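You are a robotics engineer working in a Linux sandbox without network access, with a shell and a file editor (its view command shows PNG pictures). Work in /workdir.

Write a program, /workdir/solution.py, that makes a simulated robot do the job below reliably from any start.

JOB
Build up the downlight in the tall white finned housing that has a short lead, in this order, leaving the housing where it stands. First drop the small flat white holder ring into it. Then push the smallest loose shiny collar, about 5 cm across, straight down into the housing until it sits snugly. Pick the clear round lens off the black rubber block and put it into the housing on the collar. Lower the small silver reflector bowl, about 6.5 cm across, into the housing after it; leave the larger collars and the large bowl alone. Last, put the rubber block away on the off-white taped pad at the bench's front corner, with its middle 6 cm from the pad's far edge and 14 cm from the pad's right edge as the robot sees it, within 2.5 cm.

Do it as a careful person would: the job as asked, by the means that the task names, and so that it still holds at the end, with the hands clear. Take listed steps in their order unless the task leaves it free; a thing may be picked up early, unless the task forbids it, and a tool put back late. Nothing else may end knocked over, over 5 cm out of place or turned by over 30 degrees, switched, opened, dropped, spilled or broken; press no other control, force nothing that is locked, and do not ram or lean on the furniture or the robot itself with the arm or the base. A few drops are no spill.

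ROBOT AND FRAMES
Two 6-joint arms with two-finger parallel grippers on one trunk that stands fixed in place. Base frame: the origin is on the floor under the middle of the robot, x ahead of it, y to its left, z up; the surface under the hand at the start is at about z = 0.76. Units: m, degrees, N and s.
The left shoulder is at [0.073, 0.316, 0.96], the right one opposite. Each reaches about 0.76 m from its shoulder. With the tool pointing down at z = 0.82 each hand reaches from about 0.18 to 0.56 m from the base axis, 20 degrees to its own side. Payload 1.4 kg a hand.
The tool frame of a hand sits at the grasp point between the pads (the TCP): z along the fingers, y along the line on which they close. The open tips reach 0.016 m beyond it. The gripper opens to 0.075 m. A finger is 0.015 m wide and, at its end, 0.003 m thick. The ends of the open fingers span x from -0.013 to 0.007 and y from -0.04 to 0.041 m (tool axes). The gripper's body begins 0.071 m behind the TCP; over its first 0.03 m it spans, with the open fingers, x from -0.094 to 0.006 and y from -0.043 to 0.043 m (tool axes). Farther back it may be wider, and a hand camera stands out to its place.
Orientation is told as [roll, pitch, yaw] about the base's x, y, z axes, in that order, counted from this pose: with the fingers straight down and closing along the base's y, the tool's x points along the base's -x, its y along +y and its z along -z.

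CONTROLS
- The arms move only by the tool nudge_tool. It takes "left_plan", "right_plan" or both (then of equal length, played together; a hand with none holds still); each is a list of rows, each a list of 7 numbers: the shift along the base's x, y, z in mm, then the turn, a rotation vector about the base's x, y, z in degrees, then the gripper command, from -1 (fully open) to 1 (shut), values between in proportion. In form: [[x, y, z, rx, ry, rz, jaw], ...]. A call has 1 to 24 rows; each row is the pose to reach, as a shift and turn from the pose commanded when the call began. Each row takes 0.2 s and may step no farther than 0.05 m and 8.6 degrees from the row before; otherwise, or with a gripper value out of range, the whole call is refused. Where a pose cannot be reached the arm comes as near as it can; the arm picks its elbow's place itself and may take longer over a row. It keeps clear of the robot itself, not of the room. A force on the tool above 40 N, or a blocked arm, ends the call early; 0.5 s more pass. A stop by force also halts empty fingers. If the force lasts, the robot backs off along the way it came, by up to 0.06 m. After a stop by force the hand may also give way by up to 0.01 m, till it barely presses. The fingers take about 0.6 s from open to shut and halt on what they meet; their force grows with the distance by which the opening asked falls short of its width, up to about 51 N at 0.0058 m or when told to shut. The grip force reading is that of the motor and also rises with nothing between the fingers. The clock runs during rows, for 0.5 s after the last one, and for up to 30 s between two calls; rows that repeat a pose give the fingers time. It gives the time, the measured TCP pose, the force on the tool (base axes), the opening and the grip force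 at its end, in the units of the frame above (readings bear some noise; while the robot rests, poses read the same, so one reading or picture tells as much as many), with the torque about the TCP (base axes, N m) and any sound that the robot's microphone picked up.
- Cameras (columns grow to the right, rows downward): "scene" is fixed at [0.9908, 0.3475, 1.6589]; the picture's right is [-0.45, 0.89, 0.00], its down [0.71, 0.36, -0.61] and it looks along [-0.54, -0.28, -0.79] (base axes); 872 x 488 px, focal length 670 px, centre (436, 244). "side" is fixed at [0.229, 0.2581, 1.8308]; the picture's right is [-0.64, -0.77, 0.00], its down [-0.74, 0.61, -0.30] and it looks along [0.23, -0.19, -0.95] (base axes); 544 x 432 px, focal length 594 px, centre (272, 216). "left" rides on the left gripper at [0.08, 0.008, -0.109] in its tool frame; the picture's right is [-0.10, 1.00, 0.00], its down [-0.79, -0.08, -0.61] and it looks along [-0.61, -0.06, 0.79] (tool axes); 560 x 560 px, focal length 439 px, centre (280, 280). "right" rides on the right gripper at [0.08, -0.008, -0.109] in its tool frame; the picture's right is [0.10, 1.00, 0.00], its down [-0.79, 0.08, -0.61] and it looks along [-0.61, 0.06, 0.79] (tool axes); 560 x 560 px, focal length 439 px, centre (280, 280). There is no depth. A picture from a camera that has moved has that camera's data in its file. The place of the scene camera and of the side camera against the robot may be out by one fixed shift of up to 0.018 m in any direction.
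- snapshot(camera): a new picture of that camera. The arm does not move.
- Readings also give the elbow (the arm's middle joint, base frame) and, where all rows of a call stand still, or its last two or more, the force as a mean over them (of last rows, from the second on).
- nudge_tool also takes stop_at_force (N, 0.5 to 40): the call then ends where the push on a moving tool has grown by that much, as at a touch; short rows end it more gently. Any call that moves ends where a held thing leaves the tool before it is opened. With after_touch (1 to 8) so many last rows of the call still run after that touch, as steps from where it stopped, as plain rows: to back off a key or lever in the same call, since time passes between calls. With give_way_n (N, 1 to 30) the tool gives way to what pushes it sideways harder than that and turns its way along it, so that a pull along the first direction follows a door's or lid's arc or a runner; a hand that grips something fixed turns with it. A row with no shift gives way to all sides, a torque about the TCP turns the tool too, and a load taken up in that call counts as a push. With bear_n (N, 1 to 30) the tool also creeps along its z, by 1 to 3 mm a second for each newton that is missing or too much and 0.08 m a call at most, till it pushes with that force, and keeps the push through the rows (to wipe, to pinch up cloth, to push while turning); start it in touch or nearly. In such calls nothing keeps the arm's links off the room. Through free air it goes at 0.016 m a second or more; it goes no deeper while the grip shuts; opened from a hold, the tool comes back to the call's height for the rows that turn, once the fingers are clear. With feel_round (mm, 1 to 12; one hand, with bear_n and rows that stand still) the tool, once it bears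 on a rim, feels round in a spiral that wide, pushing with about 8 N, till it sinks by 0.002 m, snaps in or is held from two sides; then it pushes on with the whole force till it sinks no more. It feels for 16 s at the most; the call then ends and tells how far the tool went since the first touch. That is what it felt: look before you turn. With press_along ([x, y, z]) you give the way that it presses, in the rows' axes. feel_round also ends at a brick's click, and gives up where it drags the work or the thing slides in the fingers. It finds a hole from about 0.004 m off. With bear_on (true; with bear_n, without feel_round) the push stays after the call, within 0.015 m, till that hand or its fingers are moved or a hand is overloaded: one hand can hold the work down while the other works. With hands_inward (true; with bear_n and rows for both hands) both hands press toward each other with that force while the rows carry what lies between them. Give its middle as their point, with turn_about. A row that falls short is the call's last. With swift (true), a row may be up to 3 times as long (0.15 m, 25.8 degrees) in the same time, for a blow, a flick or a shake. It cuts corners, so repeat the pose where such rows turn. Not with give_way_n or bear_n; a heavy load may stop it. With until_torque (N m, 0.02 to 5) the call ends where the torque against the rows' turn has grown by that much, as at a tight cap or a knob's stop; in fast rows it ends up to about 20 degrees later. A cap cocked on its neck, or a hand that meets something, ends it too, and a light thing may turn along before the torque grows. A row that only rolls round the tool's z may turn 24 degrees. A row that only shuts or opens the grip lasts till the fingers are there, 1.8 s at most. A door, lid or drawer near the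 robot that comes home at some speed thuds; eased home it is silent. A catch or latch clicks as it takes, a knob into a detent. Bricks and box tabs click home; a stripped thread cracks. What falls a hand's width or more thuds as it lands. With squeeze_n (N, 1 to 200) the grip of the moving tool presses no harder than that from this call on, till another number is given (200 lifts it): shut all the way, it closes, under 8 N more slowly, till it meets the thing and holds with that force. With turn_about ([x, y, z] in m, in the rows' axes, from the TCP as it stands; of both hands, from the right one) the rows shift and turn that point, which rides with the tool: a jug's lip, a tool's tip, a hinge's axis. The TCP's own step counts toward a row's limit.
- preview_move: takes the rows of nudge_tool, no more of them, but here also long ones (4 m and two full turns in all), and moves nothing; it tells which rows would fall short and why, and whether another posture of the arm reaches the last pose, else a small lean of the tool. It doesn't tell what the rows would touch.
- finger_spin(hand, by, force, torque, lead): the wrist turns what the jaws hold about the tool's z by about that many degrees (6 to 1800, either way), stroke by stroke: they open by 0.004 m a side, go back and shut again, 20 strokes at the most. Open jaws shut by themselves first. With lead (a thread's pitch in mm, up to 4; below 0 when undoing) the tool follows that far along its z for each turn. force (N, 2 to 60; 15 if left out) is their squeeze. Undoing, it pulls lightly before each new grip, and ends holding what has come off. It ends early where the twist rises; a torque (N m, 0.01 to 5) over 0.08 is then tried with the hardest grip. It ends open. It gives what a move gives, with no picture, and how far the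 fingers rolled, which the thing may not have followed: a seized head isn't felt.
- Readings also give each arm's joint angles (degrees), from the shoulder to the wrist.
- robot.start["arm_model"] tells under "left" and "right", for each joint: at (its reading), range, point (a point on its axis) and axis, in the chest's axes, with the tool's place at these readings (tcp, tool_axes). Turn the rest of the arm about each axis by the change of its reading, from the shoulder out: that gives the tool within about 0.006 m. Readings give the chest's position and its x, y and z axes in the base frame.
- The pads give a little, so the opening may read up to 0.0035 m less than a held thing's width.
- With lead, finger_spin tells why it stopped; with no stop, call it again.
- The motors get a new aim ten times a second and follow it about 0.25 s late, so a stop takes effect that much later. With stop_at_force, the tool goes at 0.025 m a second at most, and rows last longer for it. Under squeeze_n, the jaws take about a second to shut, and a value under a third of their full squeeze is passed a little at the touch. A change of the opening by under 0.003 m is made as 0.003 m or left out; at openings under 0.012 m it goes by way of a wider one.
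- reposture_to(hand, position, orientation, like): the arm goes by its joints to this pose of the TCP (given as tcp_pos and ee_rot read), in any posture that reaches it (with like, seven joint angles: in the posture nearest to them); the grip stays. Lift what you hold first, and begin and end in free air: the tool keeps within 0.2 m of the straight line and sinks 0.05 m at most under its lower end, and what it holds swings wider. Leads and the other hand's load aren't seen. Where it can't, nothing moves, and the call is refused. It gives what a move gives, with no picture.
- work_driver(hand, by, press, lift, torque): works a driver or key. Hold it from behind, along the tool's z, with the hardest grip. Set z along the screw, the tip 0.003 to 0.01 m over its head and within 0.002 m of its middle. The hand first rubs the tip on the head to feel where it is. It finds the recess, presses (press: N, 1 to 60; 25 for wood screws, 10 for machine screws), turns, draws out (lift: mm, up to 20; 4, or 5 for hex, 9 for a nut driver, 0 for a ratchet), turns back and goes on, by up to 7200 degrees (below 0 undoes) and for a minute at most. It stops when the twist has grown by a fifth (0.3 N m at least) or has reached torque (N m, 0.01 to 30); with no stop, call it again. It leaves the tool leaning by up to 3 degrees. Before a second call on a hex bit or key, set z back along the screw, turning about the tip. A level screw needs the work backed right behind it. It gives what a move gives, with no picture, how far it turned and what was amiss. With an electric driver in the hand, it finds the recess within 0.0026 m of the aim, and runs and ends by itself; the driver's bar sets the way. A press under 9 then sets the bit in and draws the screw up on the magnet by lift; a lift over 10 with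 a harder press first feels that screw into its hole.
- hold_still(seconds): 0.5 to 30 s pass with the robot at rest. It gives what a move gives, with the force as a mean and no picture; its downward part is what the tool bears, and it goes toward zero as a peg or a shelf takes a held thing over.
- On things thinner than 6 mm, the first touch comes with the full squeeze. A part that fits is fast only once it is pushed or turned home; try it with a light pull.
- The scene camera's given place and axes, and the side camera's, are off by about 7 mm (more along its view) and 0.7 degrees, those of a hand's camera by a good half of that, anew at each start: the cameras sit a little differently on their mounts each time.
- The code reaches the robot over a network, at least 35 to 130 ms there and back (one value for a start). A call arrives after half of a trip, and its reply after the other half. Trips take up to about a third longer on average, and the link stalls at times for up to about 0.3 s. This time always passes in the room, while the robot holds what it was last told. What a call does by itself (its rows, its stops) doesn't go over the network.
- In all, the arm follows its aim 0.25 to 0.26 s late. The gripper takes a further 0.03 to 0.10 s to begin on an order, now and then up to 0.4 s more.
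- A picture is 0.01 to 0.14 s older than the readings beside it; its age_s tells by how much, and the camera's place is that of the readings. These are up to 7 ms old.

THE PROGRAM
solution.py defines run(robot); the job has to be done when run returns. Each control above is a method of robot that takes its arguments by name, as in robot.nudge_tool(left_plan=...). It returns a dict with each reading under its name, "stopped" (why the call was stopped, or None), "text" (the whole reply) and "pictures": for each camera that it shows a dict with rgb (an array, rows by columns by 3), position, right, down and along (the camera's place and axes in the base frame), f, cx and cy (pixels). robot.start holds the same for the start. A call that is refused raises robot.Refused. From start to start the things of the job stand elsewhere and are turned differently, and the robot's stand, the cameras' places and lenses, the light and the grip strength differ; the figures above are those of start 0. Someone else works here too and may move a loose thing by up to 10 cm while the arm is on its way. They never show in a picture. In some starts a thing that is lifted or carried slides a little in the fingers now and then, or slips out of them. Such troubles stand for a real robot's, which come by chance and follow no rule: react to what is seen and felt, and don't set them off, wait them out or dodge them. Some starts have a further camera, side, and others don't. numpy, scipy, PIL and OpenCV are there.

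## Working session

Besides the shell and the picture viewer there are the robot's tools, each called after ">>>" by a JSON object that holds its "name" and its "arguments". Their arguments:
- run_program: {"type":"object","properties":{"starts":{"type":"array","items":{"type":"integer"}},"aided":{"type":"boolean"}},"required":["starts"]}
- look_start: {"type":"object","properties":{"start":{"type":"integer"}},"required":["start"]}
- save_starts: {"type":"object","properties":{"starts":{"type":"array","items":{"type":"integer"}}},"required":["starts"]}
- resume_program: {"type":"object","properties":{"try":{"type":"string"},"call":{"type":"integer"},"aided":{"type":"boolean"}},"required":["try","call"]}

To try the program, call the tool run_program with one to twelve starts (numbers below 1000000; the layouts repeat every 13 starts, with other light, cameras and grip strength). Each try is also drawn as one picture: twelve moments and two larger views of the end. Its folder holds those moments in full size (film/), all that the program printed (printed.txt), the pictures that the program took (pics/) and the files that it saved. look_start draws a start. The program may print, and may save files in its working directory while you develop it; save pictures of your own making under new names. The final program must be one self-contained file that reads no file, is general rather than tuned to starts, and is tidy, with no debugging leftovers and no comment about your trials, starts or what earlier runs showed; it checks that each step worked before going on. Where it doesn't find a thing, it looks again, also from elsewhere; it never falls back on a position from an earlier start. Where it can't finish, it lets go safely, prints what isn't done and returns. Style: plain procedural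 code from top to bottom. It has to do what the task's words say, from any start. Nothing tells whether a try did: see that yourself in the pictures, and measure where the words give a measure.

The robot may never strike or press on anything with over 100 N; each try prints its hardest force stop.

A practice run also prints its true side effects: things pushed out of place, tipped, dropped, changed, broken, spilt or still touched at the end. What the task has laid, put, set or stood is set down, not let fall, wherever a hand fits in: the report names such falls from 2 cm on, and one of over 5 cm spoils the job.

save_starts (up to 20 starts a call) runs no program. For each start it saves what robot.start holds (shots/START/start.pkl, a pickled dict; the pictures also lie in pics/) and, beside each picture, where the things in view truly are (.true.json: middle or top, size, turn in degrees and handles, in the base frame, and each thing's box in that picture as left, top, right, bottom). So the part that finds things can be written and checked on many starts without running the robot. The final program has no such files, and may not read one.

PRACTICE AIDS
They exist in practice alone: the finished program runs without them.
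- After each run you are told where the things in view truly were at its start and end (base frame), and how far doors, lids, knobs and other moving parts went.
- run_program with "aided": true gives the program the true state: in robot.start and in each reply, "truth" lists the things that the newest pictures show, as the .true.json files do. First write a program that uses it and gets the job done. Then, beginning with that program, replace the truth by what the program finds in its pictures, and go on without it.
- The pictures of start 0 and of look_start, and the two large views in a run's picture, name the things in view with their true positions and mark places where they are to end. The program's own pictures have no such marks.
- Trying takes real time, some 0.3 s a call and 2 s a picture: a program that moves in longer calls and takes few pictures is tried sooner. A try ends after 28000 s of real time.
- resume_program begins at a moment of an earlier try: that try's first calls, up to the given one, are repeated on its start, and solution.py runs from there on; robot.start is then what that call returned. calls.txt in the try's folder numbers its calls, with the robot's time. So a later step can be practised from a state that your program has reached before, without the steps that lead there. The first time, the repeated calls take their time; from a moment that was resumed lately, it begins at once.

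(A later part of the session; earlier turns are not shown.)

>>> {"name": "run_program", "arguments": {"starts": [1022,1023,1024,1025,1026,1027,1028,1029,1030,1031,1032,1033]}}

```text
start 1022: the program ran to its end; ended at 212 s after 238 calls; force stops 0; side effects: none; picture: runs/089_start1022/film.png
truly, at the start (base frame, m): holder ring middle [0.593, 0.202, 0.762], turned 20.0 degrees; downlight housing middle [0.572, 0.058, 0.794], turned 121.0 degrees; reflector collar middle [0.41, -0.01, 0.774], turned -90.0 degrees; first housing mouth top [0.572, 0.058, 0.775], turned 129.0 degrees; lens middle [0.39, 0.09, 0.785], turned -90.0 degrees; reflector middle [0.43, 0.19, 0.776], turned -90.0 degrees; rubber block middle [0.39, 0.09, 0.772], turned -90.0 degrees; taped work pad top [0.384, -0.232, 0.762], turned -90.0 degrees; tissue paper middle [0.36, 0.306, 0.762], its own corners [[0.351, 0.303, 0.764], [0.356, 0.297, 0.76], [0.369, 0.308, 0.76], [0.363, 0.315, 0.76]], 100% lying open; right torque collar middle [0.375, -0.355, 0.971], turned to 60.0 degrees (shut 0.0, open 200.0); electric screwdriver middle [0.376, -0.355, 1.085], turned -60.0 degrees; right driver bit middle [0.374, -0.355, 0.917], turned to -0.0 degrees (shut 0.0, open 360.0); tissue paper middle [0.314, -0.265, 0.762], its own corners [[0.274, -0.246, 0.762], [0.295, -0.305, 0.762], [0.353, -0.283, 0.762], [0.332, -0.225, 0.762]], 100% lying open; right start lever middle [0.388, -0.376, 1.057], turned to -0.0 degrees (shut 0.0, open 4.0); small downlight housing middle [0.541, -0.219, 0.783], turned -90.0 degrees; downlight lead middle [0.616, 0.081, 0.764]
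truly, at the end (base frame, m): holder ring middle [0.572, 0.058, 0.778], turned 11.0 degrees; downlight housing middle [0.572, 0.058, 0.794], turned 121.0 degrees; reflector collar middle [0.571, 0.059, 0.79], turned -72.0 degrees; first housing mouth top [0.572, 0.058, 0.775], turned 129.0 degrees; lens middle [0.57, 0.06, 0.805], turned -117.0 degrees; reflector middle [0.572, 0.058, 0.812], turned -99.0 degrees; rubber block middle [0.447, -0.239, 0.774], turned -83.0 degrees; taped work pad top [0.384, -0.232, 0.762], turned -90.0 degrees; electric screwdriver middle [0.376, -0.355, 1.085], turned -60.0 degrees; right start lever middle [0.388, -0.376, 1.057], turned to -0.0 degrees (shut 0.0, open 4.0); right torque collar middle [0.375, -0.355, 0.971], turned to 60.0 degrees (shut 0.0, open 200.0); right driver bit middle [0.374, -0.355, 0.917], turned to -0.0 degrees (shut 0.0, open 360.0); tissue paper middle [0.314, -0.265, 0.762], its own corners [[0.274, -0.246, 0.762], [0.295, -0.305, 0.762], [0.353, -0.283, 0.762], [0.332, -0.225, 0.762]], 100% lying open; tissue paper middle [0.36, 0.306, 0.762], its own corners [[0.351, 0.303, 0.764], [0.356, 0.297, 0.76], [0.369, 0.308, 0.76], [0.363, 0.315, 0.76]], 100% lying open
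truly, parts that move: right torque collar turns from 0 (shut) to 200 (open) degrees: 60 at the start, 60 to 60 on the way, 60 at the end; right driver bit turns from 0 (shut) to 360 (open) degrees: -0 at the start, -0 to -0 on the way, -0 at the end; right start lever turns from 0 (shut) to 4 (open) degrees: -0 at the start, -0 to -0 on the way, -0 at the end
block: the block is not to be seen under the hand
done

start 1023: the program ran to its end; ended at 203 s after 226 calls; force stops 0; side effects: none; picture: runs/089_start1023/film.png
truly, at the start (base frame, m): holder ring middle [0.62, 0.364, 0.762], turned 21.0 degrees; downlight housing middle [0.62, 0.203, 0.794], turned -34.0 degrees; reflector collar middle [0.41, 0.09, 0.774], turned -90.0 degrees; first housing mouth top [0.62, 0.203, 0.775], turned -26.0 degrees; lens middle [0.39, 0.19, 0.785], turned -90.0 degrees; reflector middle [0.43, 0.29, 0.776], turned -90.0 degrees; rubber block middle [0.39, 0.19, 0.772], turned -90.0 degrees; taped work pad top [0.384, -0.132, 0.762], turned -90.0 degrees; right driver bit middle [0.375, -0.255, 0.917], turned to -0.0 degrees (shut 0.0, open 360.0); right torque collar middle [0.375, -0.255, 0.971], turned to 60.0 degrees (shut 0.0, open 200.0); tape roll middle [0.499, -0.318, 0.786], turned -90.0 degrees; LED test bulb middle [0.417, -0.451, 0.69], turned 0.0 degrees; right start lever middle [0.388, -0.276, 1.057], turned to -0.0 degrees (shut 0.0, open 4.0); rail light plug middle [0.554, -0.461, 0.701], turned 180.0 degrees; electric screwdriver middle [0.376, -0.255, 1.085], turned -60.0 degrees; tissue paper middle [0.314, -0.165, 0.762], its own corners [[0.274, -0.146, 0.762], [0.295, -0.205, 0.762], [0.353, -0.183, 0.762], [0.332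, -0.125, 0.762]], 100% lying open
truly, at the end (base frame, m): holder ring middle [0.619, 0.204, 0.778], turned 4.0 degrees; downlight housing middle [0.62, 0.203, 0.794], turned -33.0 degrees; reflector collar middle [0.619, 0.205, 0.79], turned -67.0 degrees; first housing mouth top [0.62, 0.203, 0.775], turned -25.0 degrees; lens middle [0.619, 0.205, 0.805], turned -97.0 degrees; reflector middle [0.62, 0.203, 0.812], turned -99.0 degrees; rubber block middle [0.454, -0.139, 0.774], turned -138.0 degrees; taped work pad top [0.384, -0.132, 0.762], turned -90.0 degrees; right driver bit middle [0.375, -0.255, 0.917], turned to -0.0 degrees (shut 0.0, open 360.0); right torque collar middle [0.375, -0.255, 0.971], turned to 60.0 degrees (shut 0.0, open 200.0); tape roll middle [0.499, -0.318, 0.786], turned -90.0 degrees; LED test bulb middle [0.417, -0.451, 0.69], turned 0.0 degrees; right start lever middle [0.388, -0.276, 1.057], turned to -0.0 degrees (shut 0.0, open 4.0); rail light plug middle [0.554, -0.461, 0.701], turned 180.0 degrees; electric screwdriver middle [0.376, -0.255, 1.085], turned -60.0 degrees; tissue paper middle [0.314, -0.165, 0.762], its own corners [[0.274, -0.146, 0.762], [0.295, -0.205, 0.762], [0.353, -0.183, 0.762], [0.332, -0.125, 0.762]], 100% lying open
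truly, parts that move: right driver bit turns from 0 (shut) to 360 (open) degrees: -0 at the start, -0 to -0 on the way, -0 at the end; right torque collar turns from 0 (shut) to 200 (open) degrees: 60 at the start, 60 to 60 on the way, 60 at the end; right start lever turns from 0 (shut) to 4 (open) degrees: -0 at the start, -0 to -0 on the way, -0 at the end
done

start 1024: the program ran to its end; ended at 217 s after 246 calls; force stops 0; side effects: none; picture: runs/089_start1024/film.png
truly, at the start (base frame, m): holder ring middle [0.58, 0.275, 0.762], turned 167.0 degrees; downlight housing middle [0.516, 0.05, 0.794], turned 4.0 degrees; reflector collar middle [0.41, -0.01, 0.774], turned -90.0 degrees; first housing mouth top [0.516, 0.05, 0.775], turned 12.0 degrees; lens middle [0.39, 0.09, 0.785], turned -90.0 degrees; reflector middle [0.43, 0.19, 0.776], turned -90.0 degrees; rubber block middle [0.39, 0.09, 0.772], turned -90.0 degrees; taped work pad top [0.384, -0.232, 0.762], turned -90.0 degrees; right torque collar middle [0.375, -0.355, 0.971], turned to 60.0 degrees (shut 0.0, open 200.0); electric screwdriver middle [0.376, -0.355, 1.085], turned -60.0 degrees; right driver bit middle [0.374, -0.355, 0.917], turned to -0.0 degrees (shut 0.0, open 360.0); tissue paper middle [0.314, -0.265, 0.762], its own corners [[0.274, -0.246, 0.762], [0.295, -0.305, 0.762], [0.353, -0.283, 0.762], [0.332, -0.225, 0.762]], 100% lying open; tissue paper middle [0.36, 0.306, 0.762], its own corners [[0.351, 0.303, 0.764], [0.356, 0.297, 0.76], [0.369, 0.308, 0.76], [0.363, 0.315, 0.76]], 100% lying open; right start lever middle [0.388, -0.376, 1.057], turned to -0.0 degrees (shut 0.0, open 4.0); large reflector collar middle [0.418, 0.652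, 0.78], turned -22.0 degrees; lead connector middle [0.502, -0.036, 0.763], turned -27.0 degrees
truly, at the end (base frame, m): holder ring middle [0.516, 0.05, 0.778], turned 142.0 degrees; downlight housing middle [0.516, 0.05, 0.794], turned 4.0 degrees; reflector collar middle [0.518, 0.05, 0.79], turned -72.0 degrees; first housing mouth top [0.516, 0.05, 0.775], turned 12.0 degrees; lens middle [0.519, 0.052, 0.805], turned -116.0 degrees; reflector middle [0.516, 0.049, 0.812], turned -102.0 degrees; rubber block middle [0.453, -0.253, 0.774], turned -85.0 degrees; taped work pad top [0.384, -0.232, 0.762], turned -90.0 degrees; electric screwdriver middle [0.376, -0.355, 1.085], turned -60.0 degrees; right start lever middle [0.388, -0.376, 1.057], turned to -0.0 degrees (shut 0.0, open 4.0); right torque collar middle [0.375, -0.355, 0.971], turned to 60.0 degrees (shut 0.0, open 200.0); right driver bit middle [0.374, -0.355, 0.917], turned to -0.0 degrees (shut 0.0, open 360.0); tissue paper middle [0.314, -0.265, 0.762], its own corners [[0.274, -0.246, 0.762], [0.295, -0.305, 0.762], [0.353, -0.283, 0.762], [0.332, -0.225, 0.762]], 100% lying open; tissue paper middle [0.36, 0.306, 0.762], its own corners [[0.351, 0.303, 0.764], [0.356, 0.297, 0.76], [0.369, 0.308, 0.76], [0.363, 0.315, 0.76]], 100% lying open
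truly, parts that move: right torque collar turns from 0 (shut) to 200 (open) degrees: 60 at the start, 60 to 60 on the way, 60 at the end; right driver bit turns from 0 (shut) to 360 (open) degrees: -0 at the start, -0 to -0 on the way, -0 at the end; right start lever turns from 0 (shut) to 4 (open) degrees: -0 at the start, -0 to -0 on the way, -0 at the end; first housing left screw turns from 1800 (shut) to 0 (open) degrees: -0 at the start, -0 to -0 on the way, -0 at the end
done

start 1025: the program ran to its end; ended at 189 s after 220 calls; force stops 0; side effects: none; picture: runs/089_start1025/film.png
truly, at the start (base frame, m): holder ring middle [0.493, 0.3, 0.762], turned -178.0 degrees; downlight housing middle [0.543, 0.145, 0.794], turned 35.0 degrees; reflector collar middle [0.36, 0.04, 0.774], turned -90.0 degrees; first housing mouth top [0.543, 0.145, 0.775], turned 43.0 degrees; lens middle [0.34, 0.14, 0.785], turned -90.0 degrees; reflector middle [0.38, 0.24, 0.776], turned -90.0 degrees; rubber block middle [0.34, 0.14, 0.772], turned -90.0 degrees; taped work pad top [0.334, -0.182, 0.762], turned -90.0 degrees; right torque collar middle [0.325, -0.305, 0.971], turned to 60.0 degrees (shut 0.0, open 200.0); electric screwdriver middle [0.326, -0.305, 1.085], turned -60.0 degrees; right driver bit middle [0.324, -0.305, 0.917], turned to -0.0 degrees (shut 0.0, open 360.0); right start lever middle [0.338, -0.326, 1.057], turned to -0.0 degrees (shut 0.0, open 4.0); tissue paper middle [0.31, 0.356, 0.762], its own corners [[0.301, 0.353, 0.764], [0.306, 0.347, 0.76], [0.319, 0.358, 0.76], [0.313, 0.365, 0.76]], 100% lying open; tissue paper middle [0.264, -0.215, 0.762], its own corners [[0.224, -0.196, 0.762], [0.245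, -0.255, 0.762], [0.303, -0.233, 0.762], [0.282, -0.175, 0.762]], 100% lying open; small downlight housing middle [0.491, -0.169, 0.783], turned -90.0 degrees; large reflector collar middle [0.368, 0.702, 0.78], turned -22.0 degrees
truly, at the end (base frame, m): holder ring middle [0.541, 0.145, 0.778], turned 155.0 degrees; downlight housing middle [0.543, 0.145, 0.794], turned 35.0 degrees; reflector collar middle [0.541, 0.146, 0.79], turned -62.0 degrees; first housing mouth top [0.543, 0.145, 0.775], turned 43.0 degrees; lens middle [0.542, 0.145, 0.805], turned -106.0 degrees; reflector middle [0.543, 0.145, 0.812], turned -97.0 degrees; rubber block middle [0.413, -0.19, 0.774], turned -144.0 degrees; taped work pad top [0.334, -0.182, 0.762], turned -90.0 degrees; electric screwdriver middle [0.326, -0.305, 1.085], turned -60.0 degrees; right start lever middle [0.338, -0.326, 1.057], turned to -0.0 degrees (shut 0.0, open 4.0); right torque collar middle [0.325, -0.305, 0.971], turned to 60.0 degrees (shut 0.0, open 200.0); right driver bit middle [0.324, -0.305, 0.917], turned to -0.0 degrees (shut 0.0, open 360.0); tissue paper middle [0.31, 0.356, 0.762], its own corners [[0.301, 0.353, 0.764], [0.306, 0.347, 0.76], [0.319, 0.358, 0.76], [0.313, 0.365, 0.76]], 100% lying open; tissue paper middle [0.264, -0.215, 0.762], its own corners [[0.224, -0.196, 0.762], [0.245, -0.255, 0.762], [0.303, -0.233, 0.762], [0.282, -0.175, 0.762]], 100% lying open; small downlight housing middle [0.491, -0.169, 0.783], turned -90.0 degrees
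truly, parts that move: right torque collar turns from 0 (shut) to 200 (open) degrees: 60 at the start, 60 to 60 on the way, 60 at the end; right driver bit turns from 0 (shut) to 360 (open) degrees: -0 at the start, -0 to -0 on the way, -0 at the end; right start lever turns from 0 (shut) to 4 (open) degrees: -0 at the start, -0 to -0 on the way, -0 at the end
done

start 1026: the program ran to its end; ended at 240 s after 261 calls; force stops 0; side effects: none; picture: runs/089_start1026/film.png
truly, at the start (base frame, m): holder ring middle [0.437, 0.376, 0.762], turned 149.0 degrees; downlight housing middle [0.575, 0.148, 0.794], turned 71.0 degrees; reflector collar middle [0.41, 0.09, 0.774], turned -90.0 degrees; first housing mouth top [0.575, 0.148, 0.775], turned 79.0 degrees; lens middle [0.39, 0.19, 0.785], turned -90.0 degrees; reflector middle [0.43, 0.29, 0.776], turned -90.0 degrees; rubber block middle [0.39, 0.19, 0.772], turned -90.0 degrees; taped work pad top [0.384, -0.132, 0.762], turned -90.0 degrees; right torque collar middle [0.375, -0.255, 0.971], turned to 60.0 degrees (shut 0.0, open 200.0); electric screwdriver middle [0.376, -0.255, 1.085], turned -60.0 degrees; right driver bit middle [0.374, -0.255, 0.917], turned to -0.0 degrees (shut 0.0, open 360.0); right start lever middle [0.388, -0.276, 1.057], turned to -0.0 degrees (shut 0.0, open 4.0); tissue paper middle [0.314, -0.165, 0.762], its own corners [[0.274, -0.146, 0.762], [0.295, -0.205, 0.762], [0.353, -0.183, 0.762], [0.332, -0.125, 0.762]], 100% lying open; tissue paper middle [0.36, 0.406, 0.762], its own corners [[0.351, 0.403, 0.764], [0.356, 0.397, 0.76], [0.369, 0.408, 0.76], [0.363, 0.415, 0.76]], 100% lying open; small downlight housing middle [0.541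, -0.119, 0.783], turned -90.0 degrees; screw middle [0.588, -0.02, 0.764], turned -65.0 degrees
truly, at the end (base frame, m): holder ring middle [0.576, 0.146, 0.778], turned 84.0 degrees; downlight housing middle [0.575, 0.148, 0.794], turned 70.0 degrees; reflector collar middle [0.577, 0.147, 0.79], turned -76.0 degrees; first housing mouth top [0.575, 0.148, 0.775], turned 78.0 degrees; lens middle [0.578, 0.148, 0.805], turned -102.0 degrees; reflector middle [0.575, 0.148, 0.812], turned -104.0 degrees; rubber block middle [0.45, -0.145, 0.774], turned -135.0 degrees; taped work pad top [0.384, -0.132, 0.762], turned -90.0 degrees; electric screwdriver middle [0.376, -0.255, 1.085], turned -60.0 degrees; right start lever middle [0.388, -0.276, 1.057], turned to -0.0 degrees (shut 0.0, open 4.0); right torque collar middle [0.375, -0.255, 0.971], turned to 60.0 degrees (shut 0.0, open 200.0); right driver bit middle [0.374, -0.255, 0.917], turned to -0.0 degrees (shut 0.0, open 360.0); tissue paper middle [0.314, -0.165, 0.762], its own corners [[0.274, -0.146, 0.762], [0.295, -0.205, 0.762], [0.353, -0.183, 0.762], [0.332, -0.125, 0.762]], 100% lying open; tissue paper middle [0.36, 0.406, 0.762], its own corners [[0.351, 0.403, 0.764], [0.356, 0.397, 0.76], [0.369, 0.408, 0.76], [0.363, 0.415, 0.76]], 100% lying open
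truly, parts that move: right torque collar turns from 0 (shut) to 200 (open) degrees: 60 at the start, 60 to 60 on the way, 60 at the end; right driver bit turns from 0 (shut) to 360 (open) degrees: -0 at the start, -0 to -0 on the way, -0 at the end; right start lever turns from 0 (shut) to 4 (open) degrees: -0 at the start, -0 to -0 on the way, -0 at the end
done

start 1027: the program ran to its end; ended at 199 s after 220 calls; force stops 0; side effects: none; picture: runs/089_start1027/film.png
truly, at the start (base frame, m): holder ring middle [0.568, 0.358, 0.762], turned 149.0 degrees; downlight housing middle [0.655, 0.204, 0.794], turned -23.0 degrees; reflector collar middle [0.46, 0.14, 0.774], turned -90.0 degrees; first housing mouth top [0.655, 0.204, 0.775], turned -15.0 degrees; lens middle [0.44, 0.24, 0.785], turned -90.0 degrees; reflector middle [0.48, 0.34, 0.776], turned -90.0 degrees; rubber block middle [0.44, 0.24, 0.772], turned -90.0 degrees; taped work pad top [0.434, -0.082, 0.762], turned -90.0 degrees; right driver bit middle [0.425, -0.205, 0.917], turned to -0.0 degrees (shut 0.0, open 360.0); right torque collar middle [0.425, -0.205, 0.971], turned to 60.0 degrees (shut 0.0, open 200.0); tape roll middle [0.549, -0.268, 0.786], turned -90.0 degrees; right start lever middle [0.438, -0.226, 1.057], turned to -0.0 degrees (shut 0.0, open 4.0); tissue paper middle [0.364, -0.115, 0.762], its own corners [[0.324, -0.096, 0.762], [0.345, -0.155, 0.762], [0.403, -0.133, 0.762], [0.382, -0.075, 0.762]], 100% lying open; LED test bulb middle [0.467, -0.401, 0.69], turned 0.0 degrees; electric screwdriver middle [0.426, -0.205, 1.085], turned -60.0 degrees; right direction switch middle [0.404, -0.218, 1.143], slid to -0.0 (shut 0.0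, open 0.01)
truly, at the end (base frame, m): holder ring middle [0.654, 0.205, 0.778], turned 134.0 degrees; downlight housing middle [0.655, 0.204, 0.794], turned -22.0 degrees; reflector collar middle [0.654, 0.205, 0.79], turned -77.0 degrees; first housing mouth top [0.655, 0.204, 0.775], turned -14.0 degrees; lens middle [0.654, 0.206, 0.805], turned -98.0 degrees; reflector middle [0.654, 0.204, 0.812], turned -105.0 degrees; rubber block middle [0.503, -0.088, 0.774], turned -131.0 degrees; taped work pad top [0.434, -0.082, 0.762], turned -90.0 degrees; right driver bit middle [0.425, -0.205, 0.917], turned to -0.0 degrees (shut 0.0, open 360.0); right torque collar middle [0.425, -0.205, 0.971], turned to 60.0 degrees (shut 0.0, open 200.0); tape roll middle [0.549, -0.268, 0.786], turned -90.0 degrees; right start lever middle [0.438, -0.226, 1.057], turned to -0.0 degrees (shut 0.0, open 4.0); tissue paper middle [0.364, -0.115, 0.762], its own corners [[0.324, -0.096, 0.762], [0.345, -0.155, 0.762], [0.403, -0.133, 0.762], [0.382, -0.075, 0.762]], 100% lying open; LED test bulb middle [0.467, -0.401, 0.69], turned 0.0 degrees; electric screwdriver middle [0.426, -0.205, 1.085], turned -60.0 degrees; right direction switch middle [0.404, -0.218, 1.143], slid to -0.0 (shut 0.0, open 0.01)
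truly, parts that move: right driver bit turns from 0 (shut) to 360 (open) degrees: -0 at the start, -0 to -0 on the way, -0 at the end; right torque collar turns from 0 (shut) to 200 (open) degrees: 60 at the start, 60 to 60 on the way, 60 at the end; right start lever turns from 0 (shut) to 4 (open) degrees: -0 at the start, -0 to -0 on the way, -0 at the end; right direction switch slides from 0 (shut) to 10 (open) mm: -0 at the start, -0 to -0 on the way, -0 at the end; first housing left screw turns from 1800 (shut) to 0 (open) degrees: -0 at the start, -0 to -0 on the way, -0 at the end
done

start 1028: the program ran to its end; ended at 864 s after 939 calls; force stops 0; side effects: none; picture: runs/089_start1028/film.png
truly, at the start (base frame, m): holder ring middle [0.569, 0.35, 0.762], turned 107.0 degrees; downlight housing middle [0.547, 0.088, 0.794], turned -76.0 degrees; reflector collar middle [0.36, 0.04, 0.774], turned -90.0 degrees; first housing mouth top [0.547, 0.088, 0.775], turned -68.0 degrees; lens middle [0.34, 0.14, 0.785], turned -90.0 degrees; reflector middle [0.38, 0.24, 0.776], turned -90.0 degrees; rubber block middle [0.34, 0.14, 0.772], turned -90.0 degrees; taped work pad top [0.334, -0.182, 0.762], turned -90.0 degrees; right torque collar middle [0.325, -0.305, 0.971], turned to 60.0 degrees (shut 0.0, open 200.0); electric screwdriver middle [0.326, -0.305, 1.085], turned -60.0 degrees; right driver bit middle [0.324, -0.305, 0.917], turned to -0.0 degrees (shut 0.0, open 360.0); right start lever middle [0.338, -0.326, 1.057], turned to -0.0 degrees (shut 0.0, open 4.0); tissue paper middle [0.264, -0.215, 0.762], its own corners [[0.224, -0.196, 0.762], [0.245, -0.255, 0.762], [0.303, -0.233, 0.762], [0.282,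 -0.175, 0.762]], 100% lying open; tissue paper middle [0.31, 0.356, 0.762], its own corners [[0.301, 0.353, 0.764], [0.306, 0.347, 0.76], [0.319, 0.358, 0.76], [0.313, 0.365, 0.76]], 100% lying open; small downlight housing middle [0.491, -0.169, 0.783], turned -90.0 degrees; large reflector collar middle [0.368, 0.702, 0.78], turned -22.0 degrees
truly, at the end (base frame, m): holder ring middle [0.526, 0.087, 0.778], turned 87.0 degrees; downlight housing middle [0.528, 0.083, 0.794], turned -63.0 degrees; reflector collar middle [0.527, 0.087, 0.79], turned -59.0 degrees; first housing mouth top [0.528, 0.083, 0.775], turned -55.0 degrees; lens middle [0.529, 0.085, 0.805], turned -101.0 degrees; reflector middle [0.528, 0.083, 0.812], turned -97.0 degrees; rubber block middle [0.404, -0.201, 0.774], turned -145.0 degrees; taped work pad top [0.334, -0.182, 0.762], turned -90.0 degrees; electric screwdriver middle [0.326, -0.305, 1.085], turned -60.0 degrees; right start lever middle [0.338, -0.326, 1.057], turned to -0.0 degrees (shut 0.0, open 4.0); right torque collar middle [0.325, -0.305, 0.971], turned to 60.0 degrees (shut 0.0, open 200.0); right driver bit middle [0.324, -0.305, 0.917], turned to -0.0 degrees (shut 0.0, open 360.0); tissue paper middle [0.264, -0.215, 0.762], its own corners [[0.224, -0.196, 0.762], [0.245, -0.255, 0.762], [0.303, -0.233, 0.762], [0.282, -0.175, 0.762]], 100% lying open; tissue paper middle [0.31, 0.356, 0.762], its own corners [[0.301, 0.353, 0.764], [0.306, 0.347, 0.76], [0.319, 0.358, 0.76], [0.313, 0.365, 0.76]], 100% lying open; small downlight housing middle [0.491, -0.169, 0.783], turned -90.0 degrees; tape roll middle [0.449, -0.369, 0.786], turned -90.0 degrees
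truly, parts that move: right torque collar turns from 0 (shut) to 200 (open) degrees: 60 at the start, 60 to 60 on the way, 60 at the end; right driver bit turns from 0 (shut) to 360 (open) degrees: -0 at the start, -0 to -0 on the way, -0 at the end; right start lever turns from 0 (shut) to 4 (open) degrees: -0 at the start, -0 to -0 on the way, -0 at the end
reflector: the reflector would not go into the housing
reflector: the reflector would not go into the housing
reflector: the reflector would not go into the housing
reflector: the reflector is no longer in the fingers
reflector: the reflector would not go into the housing
block: stopped (left hand): the held thing left the tool; the commanded pose is now the measured one
done

start 1029: the program ran to its end; ended at 199 s after 226 calls; force stops 0; side effects: none; picture: runs/089_start1029/film.png
truly, at the start (base frame, m): holder ring middle [0.56, 0.179, 0.762], turned 91.0 degrees; downlight housing middle [0.489, 0.065, 0.794], turned -85.0 degrees; reflector collar middle [0.36, 0.04, 0.774], turned -90.0 degrees; first housing mouth top [0.489, 0.065, 0.775], turned -77.0 degrees; lens middle [0.34, 0.14, 0.785], turned -90.0 degrees; reflector middle [0.38, 0.24, 0.776], turned -90.0 degrees; rubber block middle [0.34, 0.14, 0.772], turned -90.0 degrees; taped work pad top [0.334, -0.182, 0.762], turned -90.0 degrees; right torque collar middle [0.325, -0.305, 0.971], turned to 60.0 degrees (shut 0.0, open 200.0); electric screwdriver middle [0.326, -0.305, 1.085], turned -60.0 degrees; right driver bit middle [0.324, -0.305, 0.917], turned to -0.0 degrees (shut 0.0, open 360.0); tissue paper middle [0.31, 0.356, 0.762], its own corners [[0.301, 0.353, 0.764], [0.306, 0.347, 0.76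], [0.319, 0.358, 0.76], [0.313, 0.365, 0.76]], 100% lying open; right start lever middle [0.338, -0.326, 1.057], turned to -0.0 degrees (shut 0.0, open 4.0); tissue paper middle [0.264, -0.215, 0.762], its own corners [[0.224, -0.196, 0.762], [0.245, -0.255, 0.762], [0.303, -0.233, 0.762], [0.282, -0.175, 0.762]], 100% lying open; lead connector middle [0.403, 0.077, 0.763], turned -115.0 degrees; downlight lead middle [0.439, 0.063, 0.764]
truly, at the end (base frame, m): holder ring middle [0.488, 0.064, 0.778], turned 96.0 degrees; downlight housing middle [0.488, 0.064, 0.794], turned -85.0 degrees; reflector collar middle [0.488, 0.066, 0.79], turned -76.0 degrees; first housing mouth top [0.488, 0.064, 0.775], turned -77.0 degrees; lens middle [0.489, 0.065, 0.805], turned -116.0 degrees; reflector middle [0.489, 0.064, 0.812], turned -108.0 degrees; rubber block middle [0.401, -0.189, 0.774], turned -144.0 degrees; taped work pad top [0.334, -0.182, 0.762], turned -90.0 degrees; electric screwdriver middle [0.326, -0.305, 1.085], turned -60.0 degrees; right start lever middle [0.338, -0.326, 1.057], turned to -0.0 degrees (shut 0.0, open 4.0); right torque collar middle [0.325, -0.305, 0.971], turned to 60.0 degrees (shut 0.0, open 200.0); right driver bit middle [0.324, -0.305, 0.917], turned to -0.0 degrees (shut 0.0, open 360.0); tissue paper middle [0.264, -0.215, 0.762], its own corners [[0.224, -0.196, 0.762], [0.245, -0.255, 0.762], [0.303, -0.233, 0.762], [0.282, -0.175, 0.762]], 100% lying open; tissue paper middle [0.31, 0.356, 0.762], its own corners [[0.301, 0.353, 0.764], [0.306, 0.347, 0.76], [0.319, 0.358, 0.76], [0.313, 0.365, 0.76]], 100% lying open; small downlight housing middle [0.491, -0.169, 0.783], turned -90.0 degrees
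truly, parts that move: right torque collar turns from 0 (shut) to 200 (open) degrees: 60 at the start, 60 to 60 on the way, 60 at the end; right driver bit turns from 0 (shut) to 360 (open) degrees: -0 at the start, -0 to -0 on the way, -0 at the end; right start lever turns from 0 (shut) to 4 (open) degrees: -0 at the start, -0 to -0 on the way, -0 at the end
done

start 1030: the program ran to its end; ended at 193 s after 222 calls; force stops 0; side effects: none; picture: runs/089_start1030/film.png
truly, at the start (base frame, m): holder ring middle [0.587, 0.343, 0.762], turned 147.0 degrees; downlight housing middle [0.467, 0.103, 0.794], turned -89.0 degrees; reflector collar middle [0.36, 0.04, 0.774], turned -90.0 degrees; first housing mouth top [0.467, 0.103, 0.775], turned -81.0 degrees; lens middle [0.34, 0.14, 0.785], turned -90.0 degrees; reflector middle [0.38, 0.24, 0.776], turned -90.0 degrees; rubber block middle [0.34, 0.14, 0.772], turned -90.0 degrees; taped work pad top [0.334, -0.182, 0.762], turned -90.0 degrees; right driver bit middle [0.325, -0.305, 0.917], turned to -0.0 degrees (shut 0.0, open 360.0); tape roll middle [0.449, -0.368, 0.786], turned -90.0 degrees; right torque collar middle [0.325, -0.305, 0.971], turned to 60.0 degrees (shut 0.0, open 200.0); right start lever middle [0.338, -0.326, 1.057], turned to -0.0 degrees (shut 0.0, open 4.0); LED test bulb middle [0.367, -0.501, 0.69], turned 0.0 degrees; electric screwdriver middle [0.326, -0.305, 1.085], turned -60.0 degrees; rail light plug middle [0.504, -0.511, 0.701], turned 180.0 degrees; tissue paper middle [0.264, -0.215, 0.762], its own corners [[0.224, -0.196, 0.762], [0.245, -0.255, 0.762], [0.303, -0.233, 0.762], [0.282, -0.175, 0.762]], 100% lying open
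truly, at the end (base frame, m): downlight housing middle [0.467, 0.103, 0.794], turned -89.0 degrees; reflector collar middle [0.467, 0.103, 0.79], turned -74.0 degrees; first housing mouth top [0.467, 0.103, 0.775], turned -81.0 degrees; reflector middle [0.467, 0.103, 0.812], turned -105.0 degrees; rubber block middle [0.411, -0.19, 0.774], turned -148.0 degrees; taped work pad top [0.334, -0.182, 0.762], turned -90.0 degrees; right driver bit middle [0.325, -0.305, 0.917], turned to -0.0 degrees (shut 0.0, open 360.0); tape roll middle [0.449, -0.368, 0.786], turned -90.0 degrees; right torque collar middle [0.325, -0.305, 0.971], turned to 60.0 degrees (shut 0.0, open 200.0); right start lever middle [0.338, -0.326, 1.057], turned to -0.0 degrees (shut 0.0, open 4.0); LED test bulb middle [0.367, -0.501, 0.69], turned 0.0 degrees; electric screwdriver middle [0.326, -0.305, 1.085], turned -60.0 degrees; rail light plug middle [0.504, -0.511, 0.701], turned 180.0 degrees; tissue paper middle [0.264, -0.215, 0.762], its own corners [[0.224, -0.196, 0.762], [0.245, -0.255, 0.762], [0.303, -0.233, 0.762], [0.282, -0.175, 0.762]], 100% lying open; test lamp switch middle [0.56, -0.519, 0.703], turned to -11.0 degrees (shut -11.0, open 11.0); small downlight housing middle [0.491, -0.169, 0.783], turned -90.0 degrees
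truly, parts that move: right driver bit turns from 0 (shut) to 360 (open) degrees: -0 at the start, -0 to -0 on the way, -0 at the end; right torque collar turns from 0 (shut) to 200 (open) degrees: 60 at the start, 60 to 60 on the way, 60 at the end; right start lever turns from 0 (shut) to 4 (open) degrees: -0 at the start, -0 to -0 on the way, -0 at the end; test lamp switch turns from -11 (shut) to 11 (open) degrees: -11 at the start, -11 to -11 on the way, -11 at the end
done

start 1031: the program ran to its end; ended at 211 s after 253 calls; force stops 0; side effects: none; picture: runs/089_start1031/film.png
truly, at the start (base frame, m): holder ring middle [0.552, 0.354, 0.762], turned -3.0 degrees; downlight housing middle [0.626, 0.158, 0.794], turned -125.0 degrees; reflector collar middle [0.41, 0.04, 0.774], turned -90.0 degrees; first housing mouth top [0.626, 0.158, 0.775], turned -117.0 degrees; reflector middle [0.43, 0.24, 0.776], turned -90.0 degrees; rubber block middle [0.39, 0.14, 0.772], turned -90.0 degrees; taped work pad top [0.384, -0.182, 0.762], turned -90.0 degrees; right driver bit middle [0.375, -0.305, 0.917], turned to -0.0 degrees (shut 0.0, open 360.0); right torque collar middle [0.375, -0.305, 0.971], turned to 60.0 degrees (shut 0.0, open 200.0); tape roll middle [0.499, -0.368, 0.786], turned -90.0 degrees; LED test bulb middle [0.417, -0.501, 0.69], turned 0.0 degrees; electric screwdriver middle [0.376, -0.305, 1.085], turned -60.0 degrees; tissue paper middle [0.314, -0.215, 0.762], its own corners [[0.274, -0.196, 0.762], [0.295, -0.255, 0.762], [0.353, -0.233, 0.762], [0.332, -0.175, 0.762]], 100% lying open; rail light plug middle [0.554, -0.511, 0.701], turned 180.0 degrees; small downlight housing middle [0.541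, -0.169, 0.783], turned -90.0 degrees; test lamp switch middle [0.61, -0.519, 0.703], turned to -11.0 degrees (shut -11.0, open 11.0)
truly, at the end (base frame, m): downlight housing middle [0.626, 0.157, 0.794], turned -125.0 degrees; reflector collar middle [0.627, 0.156, 0.79], turned -68.0 degrees; first housing mouth top [0.626, 0.157, 0.775], turned -117.0 degrees; reflector middle [0.626, 0.157, 0.812], turned -94.0 degrees; rubber block middle [0.461, -0.2, 0.774], turned -144.0 degrees; taped work pad top [0.384, -0.182, 0.762], turned -90.0 degrees; right driver bit middle [0.375, -0.305, 0.917], turned to -0.0 degrees (shut 0.0, open 360.0); right torque collar middle [0.375, -0.305, 0.971], turned to 60.0 degrees (shut 0.0, open 200.0); tape roll middle [0.499, -0.368, 0.786], turned -90.0 degrees; LED test bulb middle [0.417, -0.501, 0.69], turned 0.0 degrees; tissue paper middle [0.314, -0.215, 0.762], its own corners [[0.274, -0.196, 0.762], [0.295, -0.255, 0.762], [0.353, -0.233, 0.762], [0.332, -0.175, 0.762]], 100% lying open; electric screwdriver middle [0.376, -0.305, 1.085], turned -60.0 degrees; rail light plug middle [0.554, -0.511, 0.701], turned 180.0 degrees; small downlight housing middle [0.541, -0.169, 0.783], turned -90.0 degrees; test lamp switch middle [0.61, -0.519, 0.703], turned to -11.0 degrees (shut -11.0, open 11.0); screwdriver mains switch middle [0.63, -0.519, 0.701], turned to 11.0 degrees (shut -11.0, open 11.0)
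truly, parts that move: right driver bit turns from 0 (shut) to 360 (open) degrees: -0 at the start, -0 to -0 on the way, -0 at the end; right torque collar turns from 0 (shut) to 200 (open) degrees: 60 at the start, 60 to 60 on the way, 60 at the end; test lamp switch turns from -11 (shut) to 11 (open) degrees: -11 at the start, -11 to -11 on the way, -11 at the end; screwdriver mains switch turns from -11 (shut) to 11 (open) degrees: 11 at the start, 11 to 11 on the way, 11 at the end
done

start 1032: the program ran to its end; ended at 207 s after 239 calls; force stops 0; side effects: none; picture: runs/089_start1032/film.png
truly, at the start (base frame, m): holder ring middle [0.516, 0.435, 0.762], turned -82.0 degrees; downlight housing middle [0.598, 0.131, 0.794], turned -64.0 degrees; reflector collar middle [0.41, 0.09, 0.774], turned -90.0 degrees; first housing mouth top [0.598, 0.131, 0.775], turned -56.0 degrees; reflector middle [0.43, 0.29, 0.776], turned -90.0 degrees; rubber block middle [0.39, 0.19, 0.772], turned -90.0 degrees; taped work pad top [0.384, -0.132, 0.762], turned -90.0 degrees; right driver bit middle [0.375, -0.255, 0.917], turned to -0.0 degrees (shut 0.0, open 360.0); right torque collar middle [0.375, -0.255, 0.971], turned to 60.0 degrees (shut 0.0, open 200.0); tape roll middle [0.499, -0.318, 0.786], turned -90.0 degrees; LED test bulb middle [0.417, -0.451, 0.69], turned 0.0 degrees; right start lever middle [0.388, -0.276, 1.057], turned to -0.0 degrees (shut 0.0, open 4.0); rail light plug middle [0.554, -0.461, 0.701], turned 180.0 degrees; electric screwdriver middle [0.376, -0.255, 1.085], turned -60.0 degrees; tissue paper middle [0.314, -0.165, 0.762], its own corners [[0.274, -0.146, 0.762], [0.295, -0.205, 0.762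], [0.353, -0.183, 0.762], [0.332, -0.125, 0.762]], 100% lying open; right direction switch middle [0.354, -0.268, 1.143], slid to -0.0 (shut 0.0, open 0.01)
truly, at the end (base frame, m): holder ring middle [0.598, 0.13, 0.778], turned -116.0 degrees; downlight housing middle [0.598, 0.131, 0.794], turned -64.0 degrees; reflector collar middle [0.598, 0.131, 0.79], turned -77.0 degrees; lens middle [0.598, 0.128, 0.805], turned -107.0 degrees; reflector middle [0.599, 0.13, 0.812], turned -107.0 degrees; rubber block middle [0.456, -0.149, 0.774], turned -137.0 degrees; taped work pad top [0.384, -0.132, 0.762], turned -90.0 degrees; right driver bit middle [0.375, -0.255, 0.917], turned to -0.0 degrees (shut 0.0, open 360.0); right torque collar middle [0.375, -0.255, 0.971], turned to 60.0 degrees (shut 0.0, open 200.0); tape roll middle [0.499, -0.318, 0.786], turned -90.0 degrees; LED test bulb middle [0.417, -0.451, 0.69], turned 0.0 degrees; right start lever middle [0.388, -0.276, 1.057], turned to -0.0 degrees (shut 0.0, open 4.0); rail light plug middle [0.554, -0.461, 0.701], turned 180.0 degrees; electric screwdriver middle [0.376, -0.255, 1.085], turned -60.0 degrees; tissue paper middle [0.314, -0.165, 0.762], its own corners [[0.274, -0.146, 0.762], [0.295, -0.205, 0.762], [0.353, -0.183, 0.762], [0.332, -0.125, 0.762]], 100% lying open; right direction switch middle [0.354, -0.268, 1.143], slid to -0.0 (shut 0.0, open 0.01)
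truly, parts that move: right driver bit turns from 0 (shut) to 360 (open) degrees: -0 at the start, -0 to -0 on the way, -0 at the end; right torque collar turns from 0 (shut) to 200 (open) degrees: 60 at the start, 60 to 60 on the way, 60 at the end; right start lever turns from 0 (shut) to 4 (open) degrees: -0 at the start, -0 to -0 on the way, -0 at the end; right direction switch slides from 0 (shut) to 10 (open) mm: -0 at the start, -0 to -0 on the way, -0 at the end
done

start 1033: the program ran to its end; ended at 237 s after 285 calls; force stops 0; side effects: none; picture: runs/089_start1033/film.png
truly, at the start (base frame, m): holder ring middle [0.515, 0.127, 0.762], turned 3.0 degrees; downlight housing middle [0.593, 0.011, 0.794], turned -10.0 degrees; reflector collar middle [0.41, -0.06, 0.774], turned -90.0 degrees; first housing mouth top [0.593, 0.011, 0.775], turned -2.0 degrees; lens middle [0.39, 0.04, 0.785], turned -90.0 degrees; reflector middle [0.43, 0.14, 0.776], turned -90.0 degrees; rubber block middle [0.39, 0.04, 0.772], turned -90.0 degrees; taped work pad top [0.384, -0.282, 0.762], turned -90.0 degrees; large reflector collar middle [0.418, 0.602, 0.78], turned -22.0 degrees; right torque collar middle [0.375, -0.405, 0.971], turned to 60.0 degrees (shut 0.0, open 200.0); tissue paper middle [0.36, 0.256, 0.762], its own corners [[0.351, 0.253, 0.764], [0.356, 0.247, 0.76], [0.369, 0.258, 0.76], [0.363, 0.265, 0.76]], 100% lying open; tissue paper middle [0.313, -0.315, 0.762], its own corners [[0.274, -0.296, 0.762], [0.295, -0.355, 0.762], [0.353, -0.333, 0.762], [0.332, -0.275, 0.762]], 100% lying open; electric screwdriver middle [0.376, -0.405, 1.085], turned -60.0 degrees; right driver bit middle [0.374, -0.405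, 0.917], turned to -0.0 degrees (shut 0.0, open 360.0); right start lever middle [0.388, -0.426, 1.057], turned to -0.0 degrees (shut 0.0, open 4.0); large reflector collar middle [0.562, 0.483, 0.78], turned -28.0 degrees
truly, at the end (base frame, m): holder ring middle [0.595, 0.009, 0.778], turned -10.0 degrees; downlight housing middle [0.593, 0.011, 0.794], turned -11.0 degrees; reflector collar middle [0.595, 0.011, 0.79], turned -77.0 degrees; first housing mouth top [0.593, 0.011, 0.775], turned -3.0 degrees; lens middle [0.591, 0.012, 0.805], turned -120.0 degrees; reflector middle [0.59, 0.013, 0.802], turned -101.0 degrees; rubber block middle [0.453, -0.304, 0.774], turned -90.0 degrees; taped work pad top [0.384, -0.282, 0.762], turned -90.0 degrees; electric screwdriver middle [0.376, -0.405, 1.085], turned -60.0 degrees; right torque collar middle [0.375, -0.405, 0.971], turned to 60.0 degrees (shut 0.0, open 200.0); right start lever middle [0.388, -0.426, 1.057], turned to -0.0 degrees (shut 0.0, open 4.0); right driver bit middle [0.374, -0.405, 0.917], turned to -0.0 degrees (shut 0.0, open 360.0); tissue paper middle [0.36, 0.256, 0.762], its own corners [[0.351, 0.253, 0.764], [0.356, 0.247, 0.76], [0.369, 0.258, 0.76], [0.363, 0.265, 0.76]], 100% lying open; tissue paper middle [0.313, -0.315, 0.762], its own corners [[0.274, -0.296, 0.762], [0.295, -0.355, 0.762], [0.353, -0.333, 0.762], [0.332, -0.275, 0.762]], 100% lying open; large reflector collar middle [0.418, 0.602, 0.78], turned -22.0 degrees
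truly, parts that move: right torque collar turns from 0 (shut) to 200 (open) degrees: 60 at the start, 60 to 60 on the way, 60 at the end; right driver bit turns from 0 (shut) to 360 (open) degrees: -0 at the start, -0 to -0 on the way, -0 at the end; right start lever turns from 0 (shut) to 4 (open) degrees: -0 at the start, -0 to -0 on the way, -0 at the end; first housing left screw turns from 1800 (shut) to 0 (open) degrees: -0 at the start, -0 to -0 on the way, 0 at the end
done
```

View /workdir/runs/089_start1033/film.png

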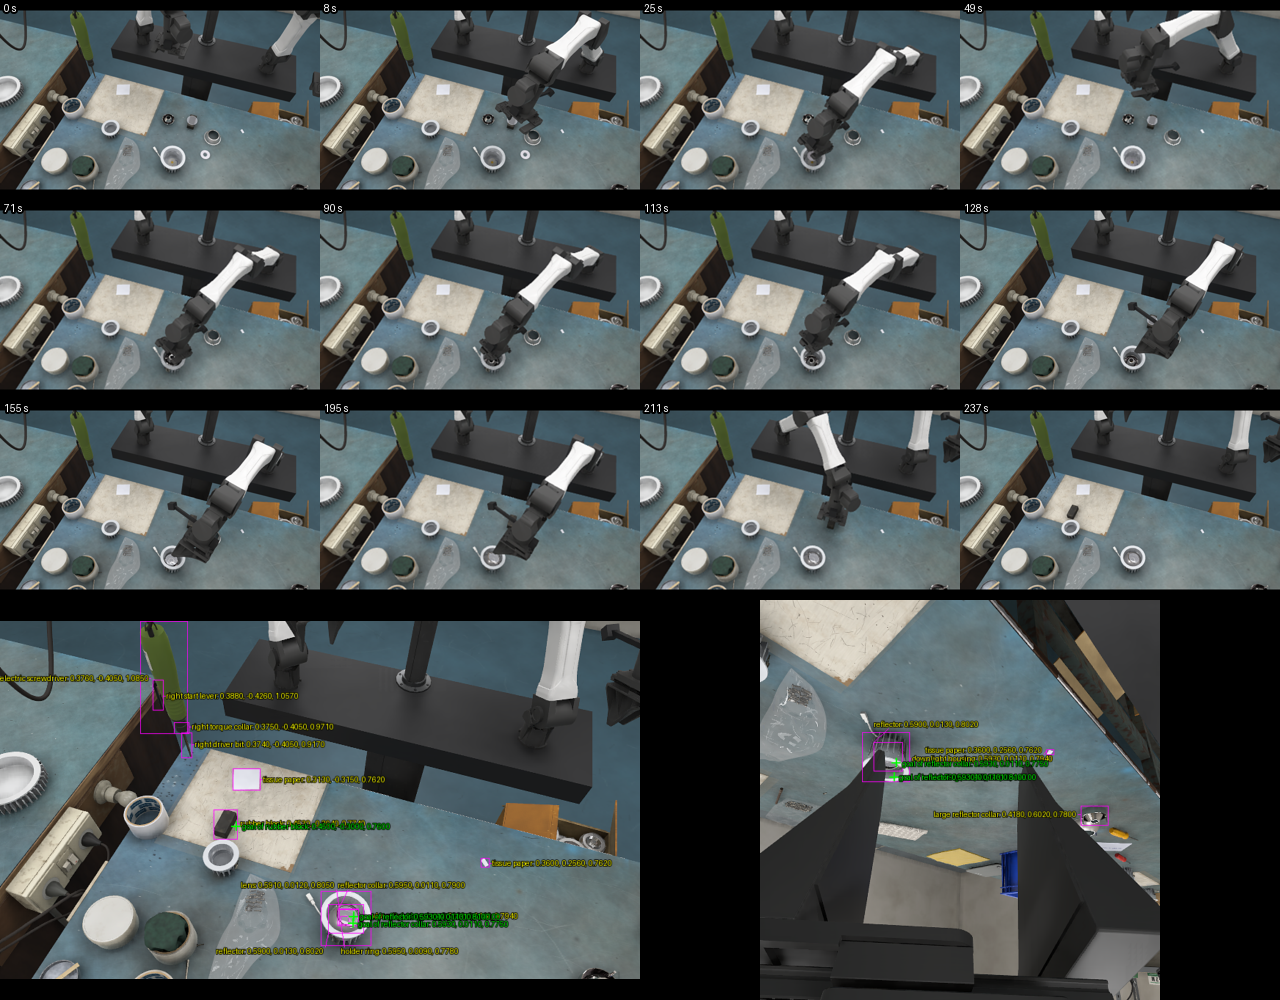

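```bash
cd /workdir; cat dev/ins.py; ls runs/089_start1033; ls runs/089_start1033/pics | tail -40; tail -80 runs/089_start1033/calls.txt | cut -c1-200
```

```text
# ins.py run start hx hy : crops of the pictures that look down into the housing
import sys,glob,json,cv2,numpy as np
rows=[]
for spec in sys.argv[1:]:
    run,start,hx,hy=spec.split(',')
    H=np.array([float(hx),float(hy),0.81]); ims=[]
    for j in sorted(glob.glob(f'/workdir/runs/{int(run):03d}_start{start}/pics/*_left.json')):
        c=json.load(open(j)); A=np.array([c['right'],c['down'],c['along']],float); P=np.array(c['position'])
        l=A@(H-P)
        if l[2]<0.03 or np.hypot(*(H-P)[:2])>0.085 or P[2]<0.99: continue
        u=np.array([c['cx'],c['cy']])+c['f']*l[:2]/l[2]
        im=cv2.imread(j[:-5]+'.png'); half=0.055*c['f']/l[2]; K=125/half
        im=cv2.warpAffine(im,np.array([[K,0,K*(half-u[0])],[0,K,K*(half-u[1])]]),(250,250),flags=cv2.INTER_CUBIC)
        cv2.putText(im,start+' '+j.split('/')[-1][:3],(4,14),0,.45,(0,255,255),1); ims.append(im)
    rows.append(ims)
n=max(map(len,rows))
cv2.imwrite('/tmp/m.png',np.vstack([np.hstack(r+[np.zeros((250,250,3),'u1')]*(n-len(r))) for r in rows]))
print([len(r) for r in rows])
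calls.txt
film
film.png
pics
printed.txt
solution.py
230_left.json
230_left.png
235_left.json
235_left.png
241_left.json
241_left.png
243_left.json
243_left.png
245_left.json
245_left.png
247_left.json
247_left.png
249_left.json
249_left.png
264_left.json
264_left.png
267_scene.json
267_scene.png
268_side.json
268_side.png
269_scene.json
269_scene.png
270_side.json
270_side.png
273_right.json
273_right.png
274_right.json
274_right.png
278_right.json
278_right.png
280_right.json
280_right.png
285_right.json
285_right.png
293_right.json
293_right.png
314_scene.json
314_scene.png
315_side.json
315_side.png
206 166.5 s snapshot
207 167.6 s reposture_to
208 173.8 s nudge_tool
209 174.7 s reposture_to
210 174.7 s snapshot
211 175.7 s reposture_to
212 176.6 s reposture_to
213 177.6 s reposture_to
214 178.5 s reposture_to
215 179.3 s reposture_to
216 179.4 s snapshot
217 180.3 s reposture_to
218 180.4 s snapshot
219 181.3 s reposture_to
220 181.4 s snapshot
221 182.3 s reposture_to
222 182.3 s snapshot
223 183.2 s reposture_to
224 183.3 s snapshot
225 184.3 s reposture_to
226 185.1 s reposture_to
227 185.9 s reposture_to
228 186.9 s reposture_to
229 187.7 s reposture_to
230 188.4 s reposture_to
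231 189.2 s reposture_to
232 190.0 s reposture_to
233 191.6 s nudge_tool
234 192.4 s reposture_to
235 193.3 s reposture_to
236 194.7 s reposture_to
237 194.8 s snapshot
238 196.1 s reposture_to
239 197.3 s reposture_to
240 197.4 s snapshot
241 197.5 s snapshot
242 199.0 s snapshot
243 199.1 s snapshot
244 201.7 s reposture_to
245 202.9 s reposture_to
246 203.0 s snapshot
247 203.1 s snapshot
248 205.2 s nudge_tool
249 206.3 s reposture_to
250 207.1 s reposture_to
251 207.2 s snapshot
252 208.9 s reposture_to
253 209.0 s snapshot
254 210.9 s reposture_to
255 214.3 s nudge_tool
256 215.1 s reposture_to
257 215.2 s snapshot
258 216.2 s reposture_to
259 217.1 s reposture_to
260 218.0 s reposture_to
261 218.9 s reposture_to
262 219.8 s reposture_to
263 220.7 s reposture_to
264 221.6 s reposture_to
265 221.7 s snapshot
266 222.5 s reposture_to
267 223.3 s reposture_to
268 224.0 s reposture_to
269 224.8 s reposture_to
270 225.6 s reposture_to
271 226.4 s reposture_to
272 227.2 s reposture_to
273 227.9 s reposture_to
274 228.7 s reposture_to
275 229.5 s reposture_to
276 230.3 s reposture_to
277 231.1 s reposture_to
278 231.8 s reposture_to
279 233.4 s nudge_tool
280 234.3 s reposture_to
281 235.1 s reposture_to
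282 236.2 s reposture_to
283 237.2 s reposture_to
284 237.3 s snapshot
285 237.4 s snapshot
```

```bash
cd /workdir; python3 dev/ins.py 89,1033,0.593,0.011 89,1030,0.467,0.103 89,1031,0.626,0.157; cat runs/089_start1033/printed.txt; sed -n 160,210p runs/089_start1033/calls.txt; ls runs/089_start1033/pics/*.png | tail -50 | xargs -n1 basename | tr '\n' ' '
```

```text
[7, 5, 5]
done
160 128.3 s snapshot
161 128.4 s snapshot
162 130.6 s reposture_to
163 131.6 s reposture_to
164 131.7 s snapshot
165 131.9 s snapshot
166 133.8 s nudge_tool
167 135.1 s reposture_to
168 135.9 s reposture_to
169 135.9 s snapshot
170 136.9 s reposture_to
171 137.0 s snapshot
172 137.9 s reposture_to
173 140.3 s nudge_tool
174 141.1 s reposture_to
175 141.2 s snapshot
176 142.1 s reposture_to
177 143.1 s reposture_to
178 144.0 s reposture_to
179 145.2 s reposture_to
180 146.1 s reposture_to
181 146.1 s snapshot
182 147.1 s reposture_to
183 147.9 s reposture_to
184 147.9 s snapshot
185 148.8 s reposture_to
186 148.8 s snapshot
187 149.7 s reposture_to
188 149.8 s snapshot
189 150.6 s reposture_to
190 152.0 s nudge_tool
191 152.8 s reposture_to
192 153.7 s reposture_to
193 155.1 s reposture_to
194 155.2 s snapshot
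195 155.4 s snapshot
196 155.5 s snapshot
197 157.2 s reposture_to
198 158.3 s reposture_to
199 158.3 s snapshot
200 159.9 s nudge_tool
201 161.2 s reposture_to
202 162.1 s reposture_to
203 162.2 s snapshot
204 165.6 s nudge_tool
205 166.4 s reposture_to
206 166.5 s snapshot
207 167.6 s reposture_to
208 173.8 s nudge_tool
209 174.7 s reposture_to
210 174.7 s snapshot
098_left.png 101_left.png 105_left.png 107_left.png 114_left.png 119_left.png 122_left.png 136_left.png 141_left.png 144_left.png 160_left.png 166_left.png 168_left.png 179_left.png 180_scene.png 181_side.png 184_left.png 185_left.png 190_left.png 192_left.png 196_left.png 203_left.png 206_left.png 208_left.png 210_left.png 217_left.png 218_scene.png 219_side.png 222_left.png 226_left.png 230_left.png 235_left.png 241_left.png 243_left.png 245_left.png 247_left.png 249_left.png 264_left.png 267_scene.png 268_side.png 269_scene.png 270_side.png 273_right.png 274_right.png 278_right.png 280_right.png 285_right.png 293_right.png 314_scene.png 315_side.png 
```

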